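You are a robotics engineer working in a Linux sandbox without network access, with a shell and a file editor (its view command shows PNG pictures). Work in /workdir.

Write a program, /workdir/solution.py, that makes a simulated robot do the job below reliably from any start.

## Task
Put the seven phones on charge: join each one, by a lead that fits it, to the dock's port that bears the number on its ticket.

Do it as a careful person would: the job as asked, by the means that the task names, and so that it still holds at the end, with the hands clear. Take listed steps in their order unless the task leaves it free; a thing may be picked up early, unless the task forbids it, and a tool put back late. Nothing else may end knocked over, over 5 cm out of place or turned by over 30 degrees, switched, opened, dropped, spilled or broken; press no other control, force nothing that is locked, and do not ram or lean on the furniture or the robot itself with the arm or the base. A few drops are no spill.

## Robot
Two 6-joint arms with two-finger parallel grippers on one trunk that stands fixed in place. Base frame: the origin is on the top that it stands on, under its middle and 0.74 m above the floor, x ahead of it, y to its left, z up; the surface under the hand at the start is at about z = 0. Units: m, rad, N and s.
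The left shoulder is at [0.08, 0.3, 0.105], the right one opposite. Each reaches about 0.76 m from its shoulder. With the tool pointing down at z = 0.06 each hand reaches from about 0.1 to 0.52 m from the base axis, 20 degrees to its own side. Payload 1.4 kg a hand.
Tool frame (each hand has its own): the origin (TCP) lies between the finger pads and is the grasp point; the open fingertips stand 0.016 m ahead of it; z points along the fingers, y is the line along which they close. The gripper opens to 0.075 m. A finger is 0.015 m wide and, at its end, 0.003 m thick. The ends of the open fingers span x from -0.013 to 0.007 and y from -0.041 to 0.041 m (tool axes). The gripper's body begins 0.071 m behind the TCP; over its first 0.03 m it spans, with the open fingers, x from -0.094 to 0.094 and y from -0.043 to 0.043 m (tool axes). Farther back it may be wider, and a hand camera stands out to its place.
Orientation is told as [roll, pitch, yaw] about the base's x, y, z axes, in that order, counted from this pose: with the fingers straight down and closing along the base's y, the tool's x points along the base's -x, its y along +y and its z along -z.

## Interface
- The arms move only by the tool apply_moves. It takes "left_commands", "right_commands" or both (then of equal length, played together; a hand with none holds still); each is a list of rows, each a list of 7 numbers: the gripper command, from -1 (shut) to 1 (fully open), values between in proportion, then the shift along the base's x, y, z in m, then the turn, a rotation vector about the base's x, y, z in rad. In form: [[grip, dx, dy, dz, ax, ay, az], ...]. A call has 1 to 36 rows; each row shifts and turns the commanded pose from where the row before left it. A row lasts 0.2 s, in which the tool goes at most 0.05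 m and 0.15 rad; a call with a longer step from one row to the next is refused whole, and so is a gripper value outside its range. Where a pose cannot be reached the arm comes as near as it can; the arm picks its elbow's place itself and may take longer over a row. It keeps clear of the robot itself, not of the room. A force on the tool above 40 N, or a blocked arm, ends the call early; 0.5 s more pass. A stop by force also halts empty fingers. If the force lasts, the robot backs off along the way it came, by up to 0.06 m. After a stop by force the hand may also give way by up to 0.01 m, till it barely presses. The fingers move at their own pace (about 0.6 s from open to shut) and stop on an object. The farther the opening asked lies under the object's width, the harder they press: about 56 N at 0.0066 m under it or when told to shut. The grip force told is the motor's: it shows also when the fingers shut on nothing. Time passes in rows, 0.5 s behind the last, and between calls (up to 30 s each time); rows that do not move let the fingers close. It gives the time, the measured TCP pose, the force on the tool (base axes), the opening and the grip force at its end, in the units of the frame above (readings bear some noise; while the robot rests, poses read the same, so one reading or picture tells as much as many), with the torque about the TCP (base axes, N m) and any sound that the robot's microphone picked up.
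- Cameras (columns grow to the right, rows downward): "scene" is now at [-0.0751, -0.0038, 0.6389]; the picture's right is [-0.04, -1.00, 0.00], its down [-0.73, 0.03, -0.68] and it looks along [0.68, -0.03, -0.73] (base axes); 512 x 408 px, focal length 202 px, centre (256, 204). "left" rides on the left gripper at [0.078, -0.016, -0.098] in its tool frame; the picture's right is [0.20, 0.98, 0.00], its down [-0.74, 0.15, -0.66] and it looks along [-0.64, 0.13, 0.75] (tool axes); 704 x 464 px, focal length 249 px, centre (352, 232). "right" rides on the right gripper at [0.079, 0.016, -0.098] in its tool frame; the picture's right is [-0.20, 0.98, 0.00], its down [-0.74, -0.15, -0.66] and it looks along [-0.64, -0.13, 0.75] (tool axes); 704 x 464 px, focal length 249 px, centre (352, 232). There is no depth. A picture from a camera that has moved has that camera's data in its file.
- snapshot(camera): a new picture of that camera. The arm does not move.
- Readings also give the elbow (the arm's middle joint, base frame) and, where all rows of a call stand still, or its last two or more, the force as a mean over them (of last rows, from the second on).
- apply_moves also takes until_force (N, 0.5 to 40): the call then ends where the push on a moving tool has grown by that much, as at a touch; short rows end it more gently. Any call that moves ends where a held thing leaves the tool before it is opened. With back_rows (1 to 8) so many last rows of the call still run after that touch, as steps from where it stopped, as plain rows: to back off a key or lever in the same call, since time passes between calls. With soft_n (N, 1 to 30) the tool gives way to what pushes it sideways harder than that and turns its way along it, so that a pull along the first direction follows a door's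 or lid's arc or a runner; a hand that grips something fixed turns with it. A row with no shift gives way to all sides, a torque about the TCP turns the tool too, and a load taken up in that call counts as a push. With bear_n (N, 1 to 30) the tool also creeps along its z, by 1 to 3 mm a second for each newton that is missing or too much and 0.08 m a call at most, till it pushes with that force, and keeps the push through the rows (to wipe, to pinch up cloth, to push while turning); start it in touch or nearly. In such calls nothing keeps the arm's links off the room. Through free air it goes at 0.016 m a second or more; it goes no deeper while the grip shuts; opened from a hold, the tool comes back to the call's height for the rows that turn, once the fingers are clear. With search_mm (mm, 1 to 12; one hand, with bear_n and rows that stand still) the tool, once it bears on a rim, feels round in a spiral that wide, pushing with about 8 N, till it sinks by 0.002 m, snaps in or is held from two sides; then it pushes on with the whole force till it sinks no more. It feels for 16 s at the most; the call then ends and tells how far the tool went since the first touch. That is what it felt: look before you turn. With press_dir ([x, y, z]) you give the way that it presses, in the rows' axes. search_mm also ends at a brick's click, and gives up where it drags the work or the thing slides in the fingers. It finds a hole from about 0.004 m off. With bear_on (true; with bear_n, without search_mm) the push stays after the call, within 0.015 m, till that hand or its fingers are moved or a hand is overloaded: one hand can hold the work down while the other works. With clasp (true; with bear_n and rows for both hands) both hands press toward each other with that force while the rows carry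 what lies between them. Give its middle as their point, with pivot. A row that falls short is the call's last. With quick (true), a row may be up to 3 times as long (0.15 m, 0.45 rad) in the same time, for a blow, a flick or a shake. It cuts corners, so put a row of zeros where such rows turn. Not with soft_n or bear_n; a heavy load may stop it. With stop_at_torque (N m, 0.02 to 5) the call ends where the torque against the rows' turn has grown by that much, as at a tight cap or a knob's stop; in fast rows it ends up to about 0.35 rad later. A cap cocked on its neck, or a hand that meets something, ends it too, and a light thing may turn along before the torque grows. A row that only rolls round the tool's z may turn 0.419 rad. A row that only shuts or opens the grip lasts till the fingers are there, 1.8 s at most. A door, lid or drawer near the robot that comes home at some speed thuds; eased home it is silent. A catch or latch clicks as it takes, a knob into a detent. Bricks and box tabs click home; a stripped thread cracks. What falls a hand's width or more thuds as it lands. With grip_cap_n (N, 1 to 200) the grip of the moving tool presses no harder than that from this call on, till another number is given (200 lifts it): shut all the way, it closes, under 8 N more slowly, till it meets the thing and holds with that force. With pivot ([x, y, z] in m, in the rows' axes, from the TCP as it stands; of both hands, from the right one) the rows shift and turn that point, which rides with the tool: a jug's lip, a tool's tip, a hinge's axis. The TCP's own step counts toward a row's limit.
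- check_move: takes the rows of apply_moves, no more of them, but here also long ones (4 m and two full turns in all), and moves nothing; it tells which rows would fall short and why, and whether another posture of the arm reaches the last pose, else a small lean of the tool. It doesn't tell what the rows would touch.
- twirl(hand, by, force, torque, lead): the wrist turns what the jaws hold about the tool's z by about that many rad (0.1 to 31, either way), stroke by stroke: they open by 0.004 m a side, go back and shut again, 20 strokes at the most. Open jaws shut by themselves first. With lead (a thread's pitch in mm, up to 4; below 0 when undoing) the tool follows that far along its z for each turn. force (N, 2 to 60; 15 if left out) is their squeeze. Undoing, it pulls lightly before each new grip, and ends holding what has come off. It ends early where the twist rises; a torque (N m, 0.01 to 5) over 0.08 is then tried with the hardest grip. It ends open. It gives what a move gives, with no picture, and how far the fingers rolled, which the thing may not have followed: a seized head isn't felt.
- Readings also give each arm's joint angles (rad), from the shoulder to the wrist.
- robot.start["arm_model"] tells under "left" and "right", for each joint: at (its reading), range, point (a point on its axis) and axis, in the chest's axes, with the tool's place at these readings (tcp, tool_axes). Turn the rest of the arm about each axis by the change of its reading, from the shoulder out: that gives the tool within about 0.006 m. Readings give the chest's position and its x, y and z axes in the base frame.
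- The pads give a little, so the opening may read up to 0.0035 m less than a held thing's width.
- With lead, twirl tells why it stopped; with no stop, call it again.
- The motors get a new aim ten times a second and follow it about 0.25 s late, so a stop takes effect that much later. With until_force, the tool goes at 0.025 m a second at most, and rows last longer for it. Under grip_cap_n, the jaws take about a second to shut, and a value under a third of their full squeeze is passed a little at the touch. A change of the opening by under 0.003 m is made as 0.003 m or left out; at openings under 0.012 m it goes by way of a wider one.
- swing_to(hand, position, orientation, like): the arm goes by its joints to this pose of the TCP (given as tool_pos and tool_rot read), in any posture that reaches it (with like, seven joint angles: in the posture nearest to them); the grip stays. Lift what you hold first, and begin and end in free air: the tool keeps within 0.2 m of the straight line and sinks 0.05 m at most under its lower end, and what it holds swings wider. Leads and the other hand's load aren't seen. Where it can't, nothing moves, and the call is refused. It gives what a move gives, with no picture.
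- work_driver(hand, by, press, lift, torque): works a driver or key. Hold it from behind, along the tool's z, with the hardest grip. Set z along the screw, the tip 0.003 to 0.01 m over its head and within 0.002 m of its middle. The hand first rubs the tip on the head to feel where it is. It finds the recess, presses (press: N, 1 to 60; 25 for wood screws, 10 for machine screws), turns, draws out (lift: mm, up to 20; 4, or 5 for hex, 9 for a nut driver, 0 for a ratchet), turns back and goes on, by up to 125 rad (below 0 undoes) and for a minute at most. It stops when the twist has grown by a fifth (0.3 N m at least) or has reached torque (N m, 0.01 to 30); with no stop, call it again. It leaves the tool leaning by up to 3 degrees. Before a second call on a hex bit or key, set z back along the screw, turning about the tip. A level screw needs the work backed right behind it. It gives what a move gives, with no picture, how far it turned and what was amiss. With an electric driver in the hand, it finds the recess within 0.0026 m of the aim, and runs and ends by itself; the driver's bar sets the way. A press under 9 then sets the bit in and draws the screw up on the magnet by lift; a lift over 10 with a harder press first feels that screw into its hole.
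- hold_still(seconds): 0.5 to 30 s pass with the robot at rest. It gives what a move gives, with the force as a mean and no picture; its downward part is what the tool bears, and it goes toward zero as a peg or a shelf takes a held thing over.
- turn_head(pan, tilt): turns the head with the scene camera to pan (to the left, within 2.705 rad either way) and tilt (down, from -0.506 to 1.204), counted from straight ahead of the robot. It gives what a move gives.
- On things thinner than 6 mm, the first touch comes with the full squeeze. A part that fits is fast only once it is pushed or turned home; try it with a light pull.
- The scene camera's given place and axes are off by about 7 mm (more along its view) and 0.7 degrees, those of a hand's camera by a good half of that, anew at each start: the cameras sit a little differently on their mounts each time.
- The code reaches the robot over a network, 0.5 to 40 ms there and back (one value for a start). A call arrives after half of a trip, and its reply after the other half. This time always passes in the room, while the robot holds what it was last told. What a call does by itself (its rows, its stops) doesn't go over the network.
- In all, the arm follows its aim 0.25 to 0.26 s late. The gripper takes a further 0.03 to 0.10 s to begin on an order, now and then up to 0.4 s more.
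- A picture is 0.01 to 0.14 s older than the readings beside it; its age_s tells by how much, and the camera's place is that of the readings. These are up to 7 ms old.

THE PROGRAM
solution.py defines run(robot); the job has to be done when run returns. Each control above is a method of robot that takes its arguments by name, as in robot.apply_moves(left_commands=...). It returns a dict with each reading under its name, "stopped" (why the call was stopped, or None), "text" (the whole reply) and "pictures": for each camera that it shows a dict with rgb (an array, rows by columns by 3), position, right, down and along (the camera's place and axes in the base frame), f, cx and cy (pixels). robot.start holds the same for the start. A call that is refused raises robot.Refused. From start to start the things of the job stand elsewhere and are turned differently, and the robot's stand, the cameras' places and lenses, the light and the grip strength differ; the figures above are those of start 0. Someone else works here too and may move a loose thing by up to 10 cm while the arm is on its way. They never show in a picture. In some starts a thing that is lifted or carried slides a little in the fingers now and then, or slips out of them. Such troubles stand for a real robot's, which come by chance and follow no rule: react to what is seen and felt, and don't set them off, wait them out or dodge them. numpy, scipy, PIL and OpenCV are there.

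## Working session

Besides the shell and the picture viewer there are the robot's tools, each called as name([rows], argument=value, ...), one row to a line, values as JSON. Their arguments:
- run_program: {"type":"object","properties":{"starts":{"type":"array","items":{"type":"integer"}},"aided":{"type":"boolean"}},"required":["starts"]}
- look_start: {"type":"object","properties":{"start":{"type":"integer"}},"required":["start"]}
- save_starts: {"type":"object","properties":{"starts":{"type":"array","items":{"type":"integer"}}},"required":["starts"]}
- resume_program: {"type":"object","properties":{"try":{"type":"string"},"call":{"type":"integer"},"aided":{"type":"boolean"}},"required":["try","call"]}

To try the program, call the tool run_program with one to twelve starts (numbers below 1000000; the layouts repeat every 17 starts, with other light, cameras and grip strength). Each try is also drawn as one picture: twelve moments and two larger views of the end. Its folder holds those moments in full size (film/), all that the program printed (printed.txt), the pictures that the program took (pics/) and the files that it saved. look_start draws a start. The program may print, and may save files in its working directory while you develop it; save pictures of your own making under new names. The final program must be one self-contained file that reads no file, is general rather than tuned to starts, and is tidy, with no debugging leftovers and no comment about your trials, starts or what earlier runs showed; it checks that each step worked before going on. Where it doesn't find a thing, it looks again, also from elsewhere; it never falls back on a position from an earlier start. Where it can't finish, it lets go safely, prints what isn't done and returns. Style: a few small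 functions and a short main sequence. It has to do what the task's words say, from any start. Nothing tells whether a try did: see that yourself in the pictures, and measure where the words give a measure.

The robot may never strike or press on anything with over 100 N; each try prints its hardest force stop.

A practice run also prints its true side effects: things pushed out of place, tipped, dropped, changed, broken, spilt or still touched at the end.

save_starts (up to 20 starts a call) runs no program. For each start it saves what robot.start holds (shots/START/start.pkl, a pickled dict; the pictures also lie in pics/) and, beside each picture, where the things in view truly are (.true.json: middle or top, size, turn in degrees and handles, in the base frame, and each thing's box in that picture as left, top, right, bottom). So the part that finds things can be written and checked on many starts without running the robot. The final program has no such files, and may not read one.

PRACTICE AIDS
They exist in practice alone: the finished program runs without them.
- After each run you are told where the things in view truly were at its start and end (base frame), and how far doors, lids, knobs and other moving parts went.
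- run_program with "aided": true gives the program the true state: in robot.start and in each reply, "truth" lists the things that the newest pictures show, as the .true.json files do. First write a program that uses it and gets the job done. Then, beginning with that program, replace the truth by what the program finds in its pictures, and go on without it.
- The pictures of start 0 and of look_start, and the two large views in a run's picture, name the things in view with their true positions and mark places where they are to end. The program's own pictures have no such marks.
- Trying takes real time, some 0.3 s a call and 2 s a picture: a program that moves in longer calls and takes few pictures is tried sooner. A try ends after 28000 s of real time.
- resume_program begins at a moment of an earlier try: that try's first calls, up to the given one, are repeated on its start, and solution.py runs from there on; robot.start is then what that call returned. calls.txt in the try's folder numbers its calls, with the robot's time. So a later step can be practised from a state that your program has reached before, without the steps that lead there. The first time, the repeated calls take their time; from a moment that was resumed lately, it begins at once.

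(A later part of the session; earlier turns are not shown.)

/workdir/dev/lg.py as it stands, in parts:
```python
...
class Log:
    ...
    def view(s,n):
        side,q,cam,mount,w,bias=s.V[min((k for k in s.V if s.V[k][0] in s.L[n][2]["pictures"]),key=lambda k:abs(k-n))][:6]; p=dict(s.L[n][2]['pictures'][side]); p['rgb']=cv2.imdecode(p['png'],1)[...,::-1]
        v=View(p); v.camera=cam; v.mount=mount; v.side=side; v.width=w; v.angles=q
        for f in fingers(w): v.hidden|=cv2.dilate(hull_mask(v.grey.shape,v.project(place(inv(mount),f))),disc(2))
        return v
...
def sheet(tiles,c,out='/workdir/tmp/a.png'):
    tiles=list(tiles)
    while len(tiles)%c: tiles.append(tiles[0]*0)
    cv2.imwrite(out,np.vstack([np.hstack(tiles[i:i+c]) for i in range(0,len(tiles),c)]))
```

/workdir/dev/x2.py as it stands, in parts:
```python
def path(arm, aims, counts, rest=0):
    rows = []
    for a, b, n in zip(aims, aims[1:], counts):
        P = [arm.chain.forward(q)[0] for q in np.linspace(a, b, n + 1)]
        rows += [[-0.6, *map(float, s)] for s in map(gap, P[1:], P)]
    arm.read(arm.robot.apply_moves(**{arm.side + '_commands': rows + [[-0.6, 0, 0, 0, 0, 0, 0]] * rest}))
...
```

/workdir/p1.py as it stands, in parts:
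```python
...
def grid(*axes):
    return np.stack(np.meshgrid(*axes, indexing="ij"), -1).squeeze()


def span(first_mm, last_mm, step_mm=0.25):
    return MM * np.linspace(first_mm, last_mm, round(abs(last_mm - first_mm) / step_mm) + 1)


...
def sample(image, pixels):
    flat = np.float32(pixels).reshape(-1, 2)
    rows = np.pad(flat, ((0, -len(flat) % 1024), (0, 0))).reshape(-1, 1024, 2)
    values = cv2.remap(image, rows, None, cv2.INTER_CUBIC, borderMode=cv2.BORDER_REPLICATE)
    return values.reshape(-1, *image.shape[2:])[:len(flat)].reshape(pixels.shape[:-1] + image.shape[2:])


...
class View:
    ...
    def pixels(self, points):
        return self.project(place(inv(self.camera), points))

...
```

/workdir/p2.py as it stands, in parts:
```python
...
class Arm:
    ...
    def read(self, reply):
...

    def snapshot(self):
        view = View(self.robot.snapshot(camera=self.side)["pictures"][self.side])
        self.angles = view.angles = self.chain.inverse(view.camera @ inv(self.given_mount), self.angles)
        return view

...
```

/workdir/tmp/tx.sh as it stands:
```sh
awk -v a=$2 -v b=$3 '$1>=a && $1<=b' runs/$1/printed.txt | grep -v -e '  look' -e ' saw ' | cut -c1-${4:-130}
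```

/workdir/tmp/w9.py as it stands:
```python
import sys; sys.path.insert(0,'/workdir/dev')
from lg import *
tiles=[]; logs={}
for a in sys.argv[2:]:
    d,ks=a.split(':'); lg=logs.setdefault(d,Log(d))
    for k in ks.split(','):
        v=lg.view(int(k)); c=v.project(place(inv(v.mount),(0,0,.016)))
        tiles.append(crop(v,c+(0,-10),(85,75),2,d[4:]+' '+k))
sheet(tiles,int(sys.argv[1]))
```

View /workdir/tmp/a.png

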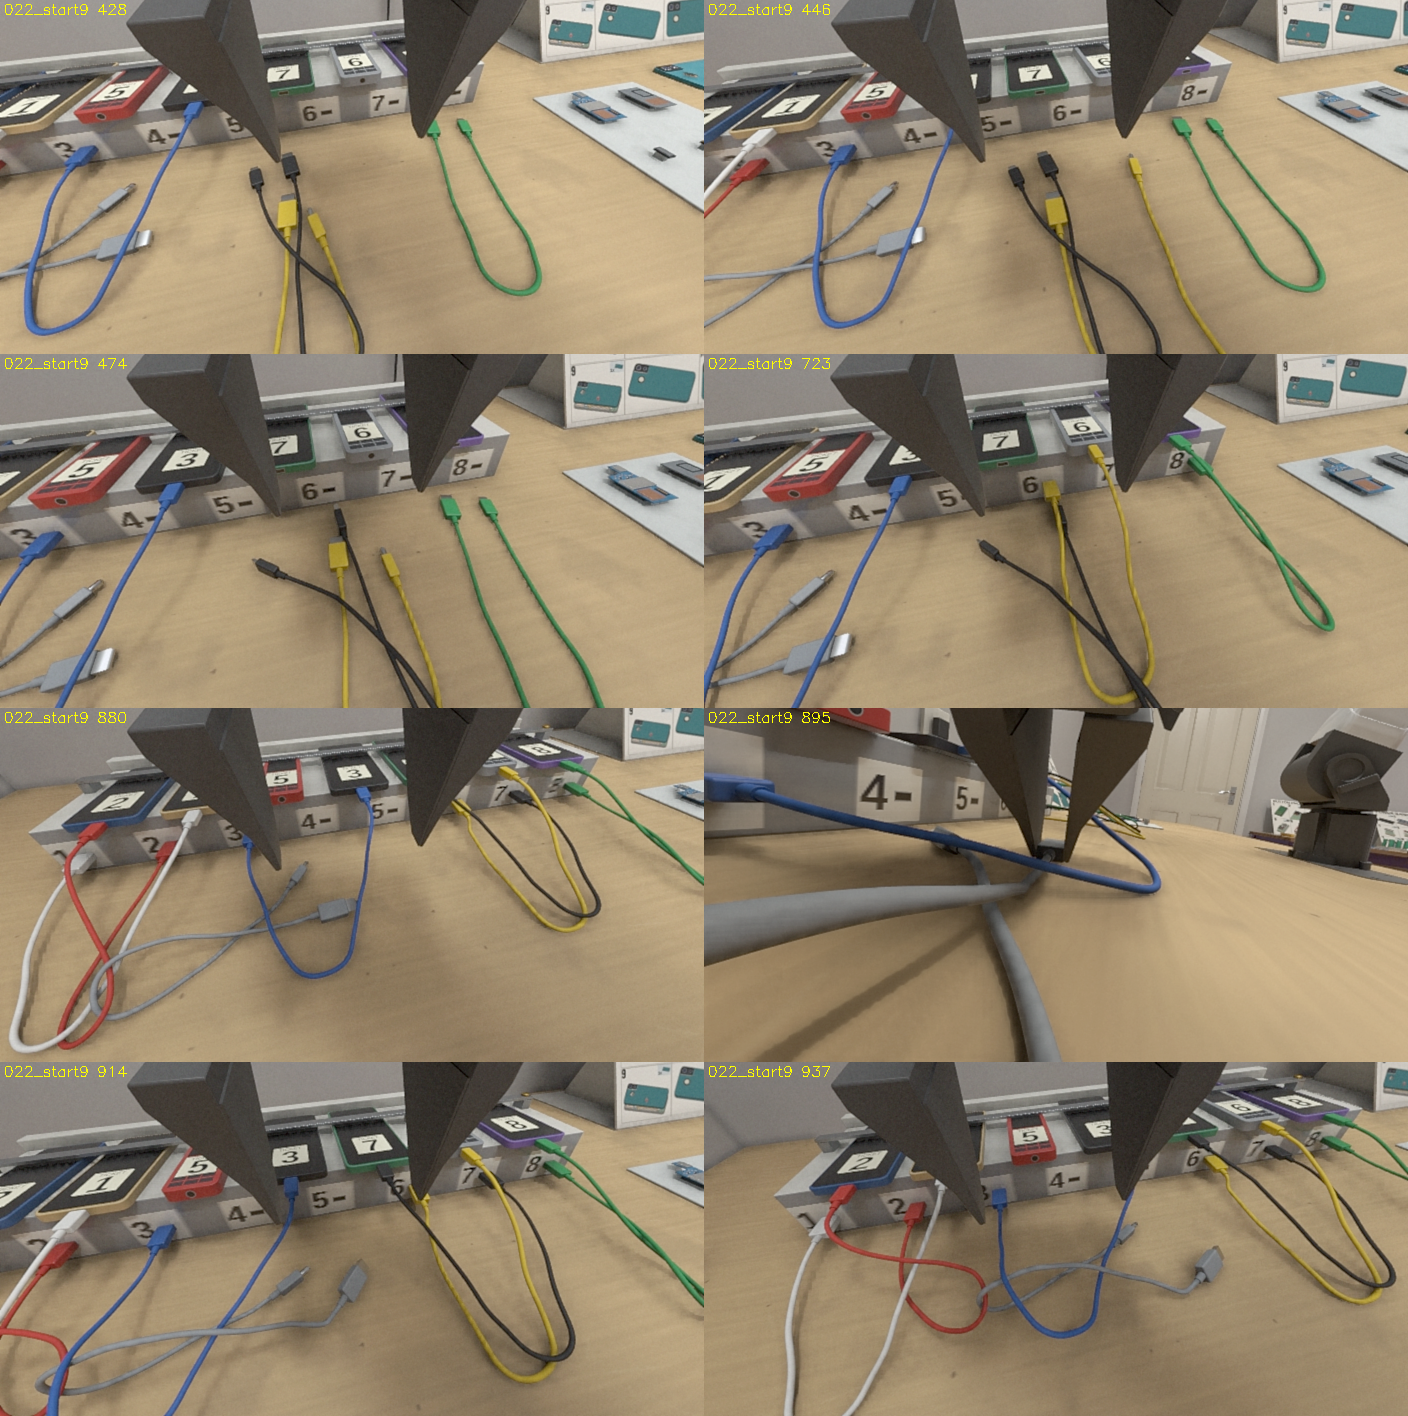

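```bash
cd /workdir && cat > tmp/top.py <<'E'
"""top.py COLS RUNDIR:k,k ... : overlook views redrawn from above"""
import sys; sys.path.insert(0,'/workdir/dev')
from lg import *
tiles=[]
for a in sys.argv[2:]:
    d,sel=a.split(':'); lg=Log(d)
    ks=[k for k in range(1,len(lg.L)) if lg.L[k][0]=='snapshot' and k in lg.V and lg.V[k][2][2,3]>.17]
    for k in map(int,sel.split(',')):
        k=ks[k] if k<0 else min(ks,key=lambda j:abs(j-k)); v=lg.view(k); x,y=v.camera[:2,3]
        at=v.pixels((0,y,0.004)+grid(span(20,-230,.9),span(170,-170,.9),0))
        im=np.uint8(255*(np.clip(sample(v.rgb,at),0,255)/255)**.7)[...,::-1].copy(); im[at[...,1]>464]=0
        cv2.putText(im,f'{d[4:]} {k} y{y*1e3:.0f}',(3,272),0,.5,(0,255,255),1); tiles.append(im)
sheet(tiles,int(sys.argv[1]))
E
python tmp/top.py 4 022_start9:60,78,130,173,191,242,270,311 022_start4:543,603,717,831; cp tmp/a.png tmp/b.png; python tmp/w9.py 6 022_start4:616,622,625,628,640,660,730,740,745,760,790,845; bash tmp/tx.sh 022_start4 603 680 150 | grep -v lag | cut -c1-150
```

```text
603 709s   drawback 0.8 room 15
603 709s == black slim try 0 [-88 -96 60] to [-13 -88 0] q1.29 ('right', -0.4, 0.72, 19, True)
610 718s   down [0.6 0.2 2.9 0.2 -0.1 0.2]
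612 719s   held [10. 1.2 -27.3 0.1 42.2 -0.] width 0.0112 tip z 0.0052
616 723s   nose 2.8 width 0.0112 true [5.5 -0. 1.5 0. 11.2 -0.2]
618 724s   nose 2.8 width 0.0112 true [5.7 -0.2 1.6 0. 10.4 0.2]
620 725s   nose 2.8 width 0.0112 true [4.9 0.4 0.8 -0.1 11. -0.3]
625 730s    go 1 [-13.8 0.9 -0.3 -0. 0.1 0.5] true [-8.5 1.3 -2.1 0. 11. 0.] [-2.2 -0.8 0.2]
627 732s    go 2 [-6.8 0.3 1.4 0.1 -0. 0.5] true [-1.5 0.3 -1.1 0. 11. 0.] [-0.9 -0.2 -0.3]
627 732s   peck [-0. 0.]
629 734s    go 17 [-4.6 1.1 2.2 -0.4 0.7 0.8] true [0.5 1.6 -0.1 -0.1 11. 1.] [-5.8 -1.9 2.4]
631 736s    go 40 [-4.6 1. 2.2 -0.5 0.4 0.6] true [0.5 1.3 -0.1 0. 11. 0.] [-3.8 1.4 3.1]
633 738s    go 65 [-3.8 0.7 2.2 -0.6 0. 0.3] true [0.5 1.3 -0.1 0. 11. 0.] [-11.3 -1.9 0.4]
635 739s    go 83 [-2.9 0.4 2.1 -0.6 0. 0.1] true [1.5 0.3 -0.1 0. 11. 0.] [-14.7 -0.5 0.2]
637 741s    go 100 [-2.9 0.4 2. -0.6 0.1 0.3] true [1.5 0.3 -0.1 0. 11. 0.] [-17.7 0.5 2.8]
639 742s    go 103 [-2.8 0.4 2. -0.6 0.1 0.2] true [2.5 0.3 -0.1 0. 11. 0.] [-21.1 -2.1 2.9]
641 747s    go 10 [-3.1 0.5 2.2 -0.1 0.2 0.1] true [2.5 0.3 -0.1 0. 11. 0.] [-1.5 -1. 0.1]
641 747s   peck [-0. 0.]
643 750s    go 16 [-4.7 0.9 2.3 -0.1 1. 1.1] true [0.5 1.6 -0.3 -0.1 12. 1.] [-8.5 -1.8 0.3]
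645 752s    go 40 [-4.6 1. 2.3 -0.1 0.5 0.4] true [0.5 1.3 -0.1 0. 11. 0.] [-5.7 -0.6 0.4]
647 754s    go 64 [-3.7 0.7 2.3 -0.2 0.3 0.2] true [0.5 1.3 -0.1 0. 11. 0.] [-11.1 -1.4 -0.7]
649 755s    go 83 [-2.8 0.4 2.2 -0.3 0. -0.] true [1.5 0.3 -0.1 0. 11. 0.] [-17.9 -5.6 -0.6]
651 756s    go 100 [-2.8 0.2 2.1 -0.3 0.1 0.1] true [1.5 0.3 -0.1 0. 11. 0.] [-18.3 -2.3 -0.4]
653 758s    go 103 [-2.4 0.4 2. -0.4 0. -0.1] true [2.5 0.3 -0.1 0. 11. 0.] [-24.8 -5.2 1.5]
655 759s    go 104 [-2.4 0.3 2. -0.3 0.1 -0.] true [2.5 0.3 -0.1 0. 11. 0.] [-16.1 0.4 3.1]
657 761s    go 102 [-2.3 0.2 2.1 -0.4 0.1 -0.] true [2.5 0.3 -0.1 0. 11. 0.] [-18.9 1. 0.8]
659 763s    go 106 [-1.9 0.4 1.8 -0.4 0.1 -0.1] true [2.5 0.3 -0.1 0. 11. 0.] [-24.8 -1.7 6.2]
661 764s    go 109 [-1.9 0.3 2. -0.4 0.2 -0.1] true [2.5 0.3 -0.1 0. 11. 0.] [-17.3 -1.1 -1.5]
663 769s    go 11 [-2.3 0.4 2.2 0. 0.2 -0.] true [2.5 0.3 -0.1 0. 11. 0.] [-4.2 -1.5 -1.4]
663 769s   peck [-0. 1.8]
665 772s    go 18 [-5.4 2.1 -1.2 0. 1.3 1.1] true [-0.5 2.6 -3.3 -0.1 12. 1.] [-4.5 -1. 0.5]
667 774s    go 40 [-5.3 2.3 -1.3 -0.3 0.5 0.3] true [-0.5 2.3 -4.1 0. 11. 0.] [-6.4 -0.7 0.6]
669 776s    go 65 [-5.2 2.4 -1.4 -0.3 0.4 0.3] true [-0.5 2.3 -4.1 0. 11. 0.] [-12. -1.5 0.1]
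671 779s    go 7 [-5.7 2.4 -1.3 -0. 0.2 0.1] true [-0.5 2.3 -4.1 0. 11. 0.] [-1.6 1. 0.5]
671 779s   peck [-0. -1.8]
673 782s    go 18 [-5.3 -2. -3.3 -0.3 1.3 0.7] true [-0.5 -1.4 -5.3 -0.1 12. 1.] [-4.2 -1.2 -1.1]
675 784s    go 40 [-5.3 -1.9 -3.4 -0.3 0.6 0.4] true [-0.5 -1.7 -6.1 0. 11. 0.] [-4.6 -0.1 -0.5]
677 785s    go 65 [-5.3 -1.9 -3.5 -0.3 0.4 0.2] true [-0.5 -1.7 -6.1 0. 11. 0.] [-10.3 -0.1 0.5]
679 788s    go 7 [-5.7 -1.7 -3.1 -0. 0.3 0.2] true [-0.5 -1.7 -5.1 0. 11. 0.] [-2.5 -1.7 -0.2]
679 788s   peck [-2. 0.]Traceback (most recent call last):
  File "/workdir/tmp/w9.py", line 7, in <module>
    v=lg.view(int(k)); c=v.project(place(inv(v.mount),(0,0,.016)))
  File "/workdir/dev/lg.py", line 14, in view
    side,q,cam,mount,w,bias=s.V[min((k for k in s.V if s.V[k][0] in s.L[n][2]["pictures"]),key=lambda k:abs(k-n))][:6]; p=dict(s.L[n][2]['pictures'][side]); p['rgb']=cv2.imdecode(p['png'],1)[...,::-1]
                                ~~~^^^^^^^^^^^^^^^^^^^^^^^^^^^^^^^^^^^^^^^^^^^^^^^^^^^^^^^^^^^^^^^^^^^^^^^^^^^^^^
ValueError: min() iterable argument is empty
```

View /workdir/tmp/b.png

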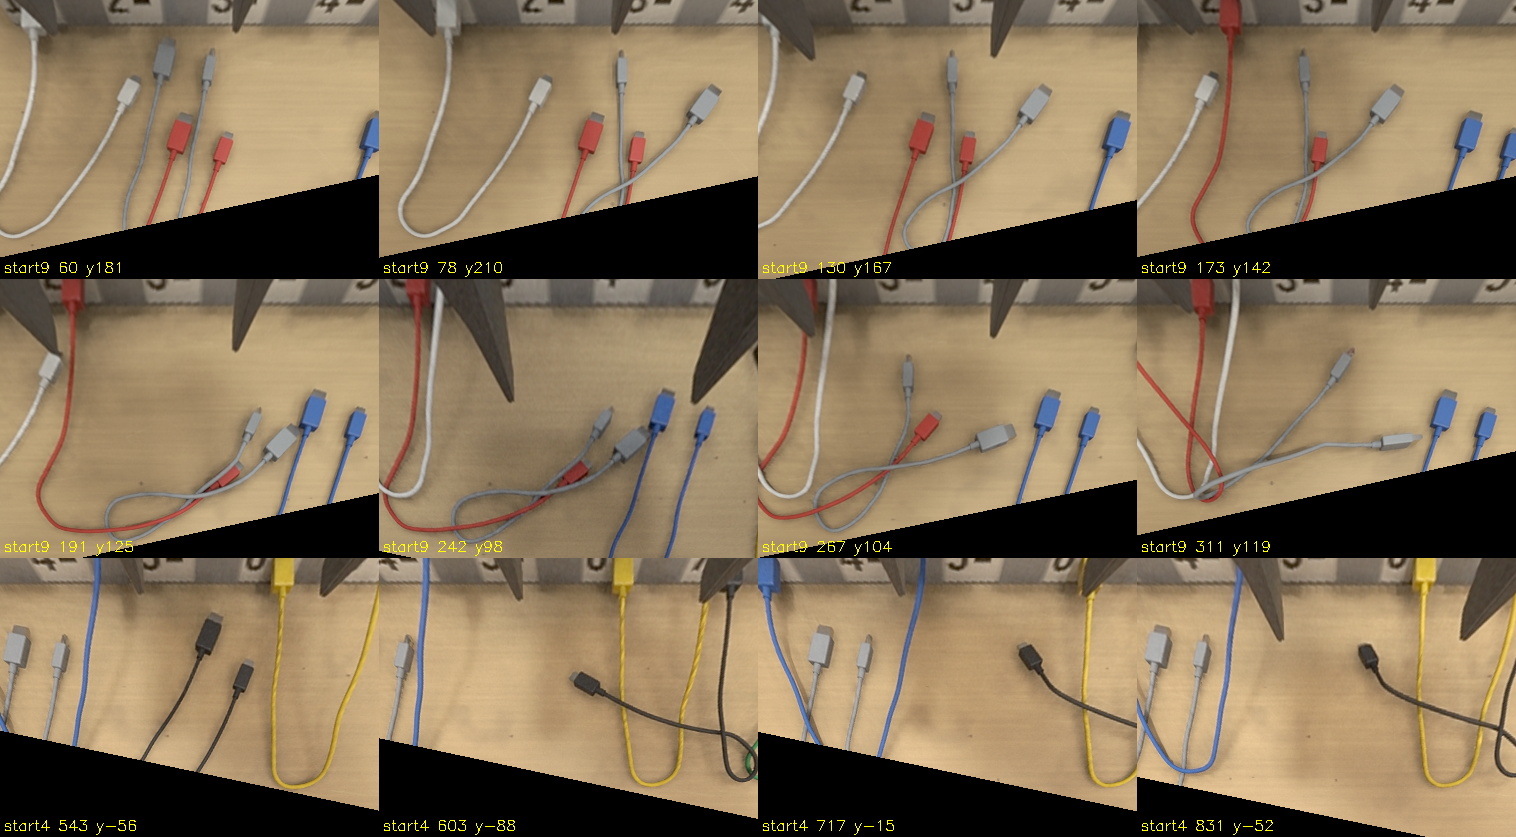

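View /workdir/tmp/a.png

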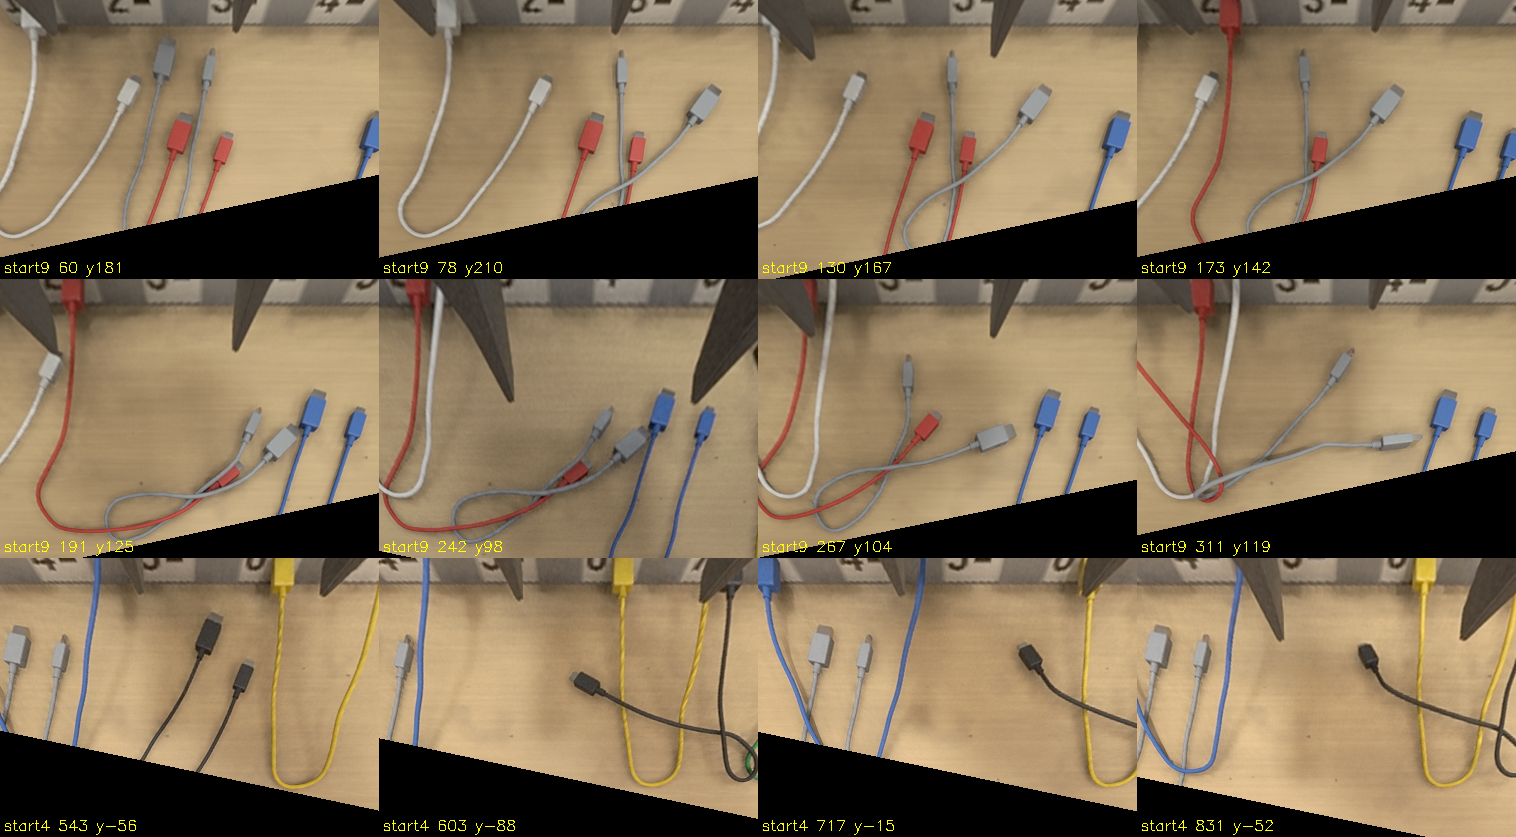

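```bash
cd /workdir && cat > tmp/ps.py <<'E'
import re,glob,sys,numpy as np,collections
def arrs(l): return [np.array(x.split(),float) for x in re.findall(r'\[([-\d\. e]+)\]',l)]
C=collections.defaultdict(collections.Counter); odd=[]; N=[]
for d in sum([sorted(glob.glob(f'runs/{a}_start*')) for a in sys.argv[1:]],[]):
    for part in open(d+'/printed.txt').read().split(' == ')[1:]:
        w=part.split(); k=w[1]
        ns=[l for l in part.split('\n') if ' nose ' in l]
        if ns and arrs(ns[0]): N.append((d[5:]+' '+w[0]+k[0],[float(l.split()[3]) for l in ns],arrs(ns[0])[0],part.count(' peck '),'SEATED' in part))
        for i,p in enumerate(part.split(' peck ')[1:]):
            gos=[l for l in p.split('\n') if ' go ' in l]
            if 'snap' in p.replace('without snap',''): C[k]['s%d'%p.split('snap')[0].count(' go ')]+=1
            else:
                n=sum(int(l.split()[3])>30 for l in gos); tag='blk' if 'blocked' in p else 'f'
                if tag=='blk': n=p.split('blocked')[0].count(' go ')
                C[k][tag+str(n)]+=1
                if i<2 and '-v' in sys.argv: a=arrs(gos[0]); b=arrs(gos[min(n,len(gos)-1)]); odd.append(f"{d[9:]} {gos[0].split()[0]} {k} {tag}{n} {a[0][:3]} {b[0][:3]} "+(f'{a[1][[0,1,2,4]]} {b[1][:3]}' if len(a)>2 and len(b)>2 else ''))
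for k in C: print(k,sorted(C[k].items()))
print(*odd,sep='\n')
for n in N:
    if abs(n[2][4])>3.5 or abs(n[1][-1]-.6)>1.5 or abs(n[2][0])>3: print(n[0],n[1],n[2][[0,2,4]],*n[3:])
print(len(N))
E
python tmp/ps.py 022 -v; python tmp/ps.py 020 | head -3; bash tmp/tx.sh 022_start16 760 800 150;  bash tmp/tx.sh 022_start16 930 950 150
```

```text
wide [('blk2', 1), ('blk3', 1), ('blk4', 1), ('blk6', 1), ('blk7', 1), ('f2', 24), ('f3', 2), ('s4', 33), ('s5', 18), ('s9', 1)]
slim [('blk4', 2), ('f2', 27), ('f4', 3), ('f5', 2), ('f9', 3), ('s3', 1), ('s4', 22), ('s5', 10), ('s7', 2), ('s8', 2)]
round [('blk3', 1), ('s3', 3), ('s4', 9), ('s5', 1)]
start0 57 wide f2 [ 1.2  1.4 -0.1] [ 1.1  1.5 -1.8] [0.3 2.6 1.  1. ] [ 0.3  2.6 -1. ]
start0 159 wide blk4 [ 0.  -0.2  0.5] [ 1.2 -0.2  0.6] [ 1.3  0.3 -0.   1. ] [ 2.3  0.3 -0. ]
start0 271 slim blk4 [-3.6 -0.2  0.6] [-5.1  0.   0.8] [-0.2  0.3  0.6  0. ] [-1.2  0.3  0.6]
start0 730 wide f2 [-2.2  0.2 -2.3] [-2.  -0.  -2.6] 
start0 738 wide f2 [-1.3 -0.1  2.5] [-1.3 -0.   2.6] 
start1 721 slim f5 [-1.3  0.4  0.9] [ 0.7 -0.1  0.7] [-0.4  0.5  0.4  9. ] [ 2.6 -0.5  0.4]
start12 44 wide f2 [-1.1 -0.3 -2.3] [-1.2 -0.2 -2.6] [-0.7 -0.5 -2.   1. ] [-0.7 -0.5 -2.7]
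start16 267 wide f2 [-2.1  0.3 -2.2] [-2.3  0.4 -2.7] [-0.7 -0.4 -2.6  3. ] [-0.7 -0.4 -3.3]
start16 275 wide f2 [-1.7  1.6 -1.6] [-1.8  1.5 -2.2] [-0.7  0.6 -2.6  3. ] [-0.7  0.6 -2.6]
start16 332 slim f2 [ 0.3 -1.8  0.1] [ 0.5 -1.9  0.1] [-0.2 -2.   0.4  1. ] [-0.2 -2.2  0.1]
start16 559 wide f2 [-1.6 -0.6 -2. ] [-1.5 -0.5 -2.2] [-0.7  0.9 -2.   1. ] [-0.7  0.9 -3. ]
start2 108 wide f2 [-0.6  0.9  0.5] [-0.4  0.8  0.5] [ 0.3  1.9 -0.   1. ] [ 0.3  1.9 -0. ]
start2 222 slim f2 [-5.4  0.8 -0.7] [-5.5  0.7 -0.8] [-0.2  3.1 -1.6  1. ] [-0.2  3.1 -1.4]
start2 382 slim f2 [-0.7  1.5 -2.5] [-0.5  1.4 -2.6] [-0.2  3.1 -2.6  1. ] [-0.2  2.9 -2.4]
start2 747 wide f2 [-1.2  0.6 -2.4] [-1.3  0.5 -2.5] [-0.7  1.9 -2.   1. ] [ 0.3  1.9 -3. ]
start2 755 wide f2 [-1.3  0.3 -1.8] [-1.1  0.1 -1.8] [ 0.3  1.9 -2.3  2. ] [ 0.3  1.9 -2.3]
start4 55 wide f2 [ 0.3  0.5 -0. ] [ 0.4  0.5 -0.4] [0.3 1.9 1.3 0. ] [0.3 1.9 0.3]
start4 63 wide f2 [-0.   0.7  0.6] [0.2 0.7 0.5] [0.3 1.9 1.3 0. ] [0.3 1.9 1.3]
start4 237 slim f2 [-3.4 -0.6 -0.9] [-3.4 -0.5 -1. ] [-0.2 -1.6 -1.4  0. ] [-0.2 -1.6 -1.2]
start4 462 wide f2 [-0.8  0.3 -1.8] [-0.6  0.6 -3.2] 
start4 513 slim blk4 [-1.2 -0.1  0.7] [-2.1 -0.3  0.9] 
start4 573 wide f2 [-1.8 -0.1 -2.7] [-1.7 -0.1 -3.2] [-0.7  0.6 -2.7  0. ] [-0.7  0.3 -3.7]
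start4 581 wide f2 [-1.7 -1.1 -1.2] [-1.7 -1.1 -2.7] [-0.7 -0.7 -2.   1. ] [-0.7 -0.7 -4. ]
start4 629 slim f5 [-4.6  1.1  2.2] [-2.8  0.4  2. ] [ 0.5  1.6 -0.1 11. ] [ 2.5  0.3 -0.1]
start4 643 slim f9 [-4.7  0.9  2.3] [-1.9  0.3  2. ] [ 0.5  1.6 -0.3 12. ] [ 2.5  0.3 -0.1]
start4 745 slim f2 [-1.4 -0.   0.5] [-1.2 -0.1  0.2] [-0.9 -1.1 -3.7 18. ] [-0.9 -0.9 -3.7]
start4 753 slim f2 [-1.3  0.6 -2. ] [-1.2  0.6 -2.2] [-0.9  0.1 -6.7 18. ] [-0.9  0.1 -6.7]
start4 859 slim f2 [-2.1 -0.2 -0.3] [-2.  -0.1 -0.5] [-1.   0.6 -5.  19. ] [-0.9  0.6 -4.7]
start4 867 slim f2 [-2.   0.9 -1. ] [-2.   1.1 -1.2] [-1.   1.6 -6.  19. ] [-1.   1.6 -6. ]
start4 955 slim f2 [-0.5  0.9  0.3] [-0.5  0.8  0.2] [-1.   1.3 -5.  19. ] [-1.   1.3 -5. ]
start4 963 slim f2 [-0.6  0.7  0.5] [-0.5  0.8  0.4] [-1.   0.3 -5.  19. ] [-1.   1.3 -5. ]
start4 1092 wide f2 [-1.7  0.6 -2. ] [-1.7  0.6 -2.6] [ 0.3  1.3 -2.3  2. ] [ 0.3  1.3 -3. ]
start6 73 wide blk6 [ 0.4 -0.4  1.4] [2.8 0.4 1.2] [ 1.2 -0.7  0.2  7. ] [4.2 0.3 0.2]
start6 93 wide blk7 [-0.4 -0.4 -0.7] [1.6 0.2 1. ] [ 0.2  0.  -1.8  7. ] [2.2 0.  0.2]
start6 451 wide f2 [-0.6  0.4 -1.5] [-0.4  0.5 -1.8] 
start6 678 slim f4 [-0.5  0.9  0.9] [1.5 0.4 0.7] [-0.4  1.3  0.4  9. ] [ 1.7  0.3 -0.3]
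start9 153 wide f2 [-2.2  0.6 -2.5] [-2.1  0.6 -2.5] [-0.7  1.2 -3.3  2. ] [-0.7  1.2 -3.3]
start9 387 slim f2 [-0.2  0.8  1.8] [-0.   0.8  1.7] [-0.2  1.5  1.6  0. ] [-0.2  1.2  1.6]
start9 525 wide blk2 [-0.5  0.1 -0.5] [-0.5 -0.2 -0.6] 
start9 572 round blk3 [0.9 0.  0.2] [2.2 0.1 0.2] 
start9 818 wide blk3 [-0.2  0.1  0.3] [ 1.4 -0.2  0.3] [-33.7   0.2   0.3  -0. ] [-31.7   0.5   0.3]
022_start0 reds [1.0] [ 3.4 -0.3 -0.7] 2 True
022_start1 reds [0.5] [1.  0.1 9. ] 1 True
022_start1 blacks [1.2] [2.2 1.2 7.9] 2 True
022_start12 whitew [2.5, 2.5, 2.5] [ 2.7  1.7 -1.7] 1 True
022_start12 blues [0.2] [ 3.9 -0.9  0.7] 1 True
022_start12 blacks [1.2] [0.7 0.5 7.1] 1 True
022_start16 blacks [1.2] [3.2 0.2 7.7] 1 True
022_start2 reds [1.0] [ 4.1 -0.   0.1] 2 True
022_start2 bluew [4.0, 4.5, 5.2] [ 0.1  0.2 -0. ] 0 False
022_start2 blackw [0.2] [-13.9  -6.8  -0.9] 1 True
022_start2 blacks [0.8] [-11.8  -5.6   0.6] 1 True
022_start2 greyr [0.8] [ 3.4 -0.8 -0.1] 1 True
022_start4 blacks [2.8, 2.8, 2.8] [ 5.5  1.5 11.2] 7 False
022_start4 blacks [3.3, 3.3, 3.3] [ 1.6  0.3 16.6] 7 False
022_start4 blacks [3.5, 3.5, 3.5] [ 1.9 -0.8 18. ] 7 False
022_start4 blacks [3.8, 3.5, 3.8] [ 0.8 -0.5 18.5] 7 False
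022_start4 blacks [5.2, 5.2, 5.2] [ 3.3  1.3 17. ] 0 False
022_start6 whitew [1.2] [-0.7  0.8  6.2] 3 True
022_start6 blacks [1.5] [1.  1.4 8. ] 2 True
022_start9 blackw [1.0] [-13.4  -6.2  -0.8] 2 True
022_start9 blacks [1.0] [-7.3 -6.5  0.6] 1 True
79
slim [('blk4', 1), ('f2', 8), ('s3', 9), ('s4', 30), ('s5', 8)]
round [('s3', 6), ('s4', 12), ('s5', 1)]
wide [('blk4', 2), ('f2', 20), ('f9', 6), ('s3', 1), ('s4', 30), ('s5', 17)]
761 922s == check white wide
770 932s   astride [2. -0.8 0.3 -0. -0.1 -0.1] true [9.3 0.3 0.3 0. 0. 0.]
772 933s   gripped [1.3 -0.5 -0.1 0.2 -0.1 -0.1] 0.0147 true [8.3 0.3 0.3 0. 0. 0.]
774 940s    go 104 [0.6 -0.1 -0.1 0.1 -0.1 -0.2] true [9.3 0.3 0.3 0. 0. 0.] [-12.9 0.4 -0.2]
776 944s    go 11 [0. 0.2 -0.1 0.2 0.1 -0.2] true [9.3 0.3 0.3 0. 0. 0.] [-0.1 0.7 -0.7]
778 947s == check red wide
786 953s   astride [0.2 0.2 -0.8 0. 0.2 -0.1] true [8.3 0.9 0.3 0. 0. 2.]
788 954s   gripped [0.7 0.1 -0.5 0.1 0.3 -0.1] 0.0147 true [8.3 -0.1 0.3 0. 0. -1.]
790 959s    go 103 [0.8 -0.2 -0. 0. 0.1 -0.1] true [9.3 -0.1 -0. 0. 1. -1.] [-15.6 0.2 3.2]
792 963s    go 10 [0.2 0.1 0.1 -0. 0.3 -0.] true [9.3 -0.1 -0. 0. 1. -1.] [-4. -0.6 1.2]
795 968s == check yellow wide
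930 1135s == check green slim
936 1140s   astride [-0.1 0.3 -0.6 -0. -0.3 0.] true None
938 1142s   gripped [-0.5 0.1 -1.9 -0.3 -0. 0.3] 0.0111 true None
940 1146s    go 104 [0.7 0. -0.2 -0. 0.1 0.1] true None [-14.8 -1.2 1.9]
942 1150s    go 10 [0. -0.1 -0. -0.1 0.2 0.1] true None [-2.1 -0.8 1.8]
944 1153s == check blue slim
```

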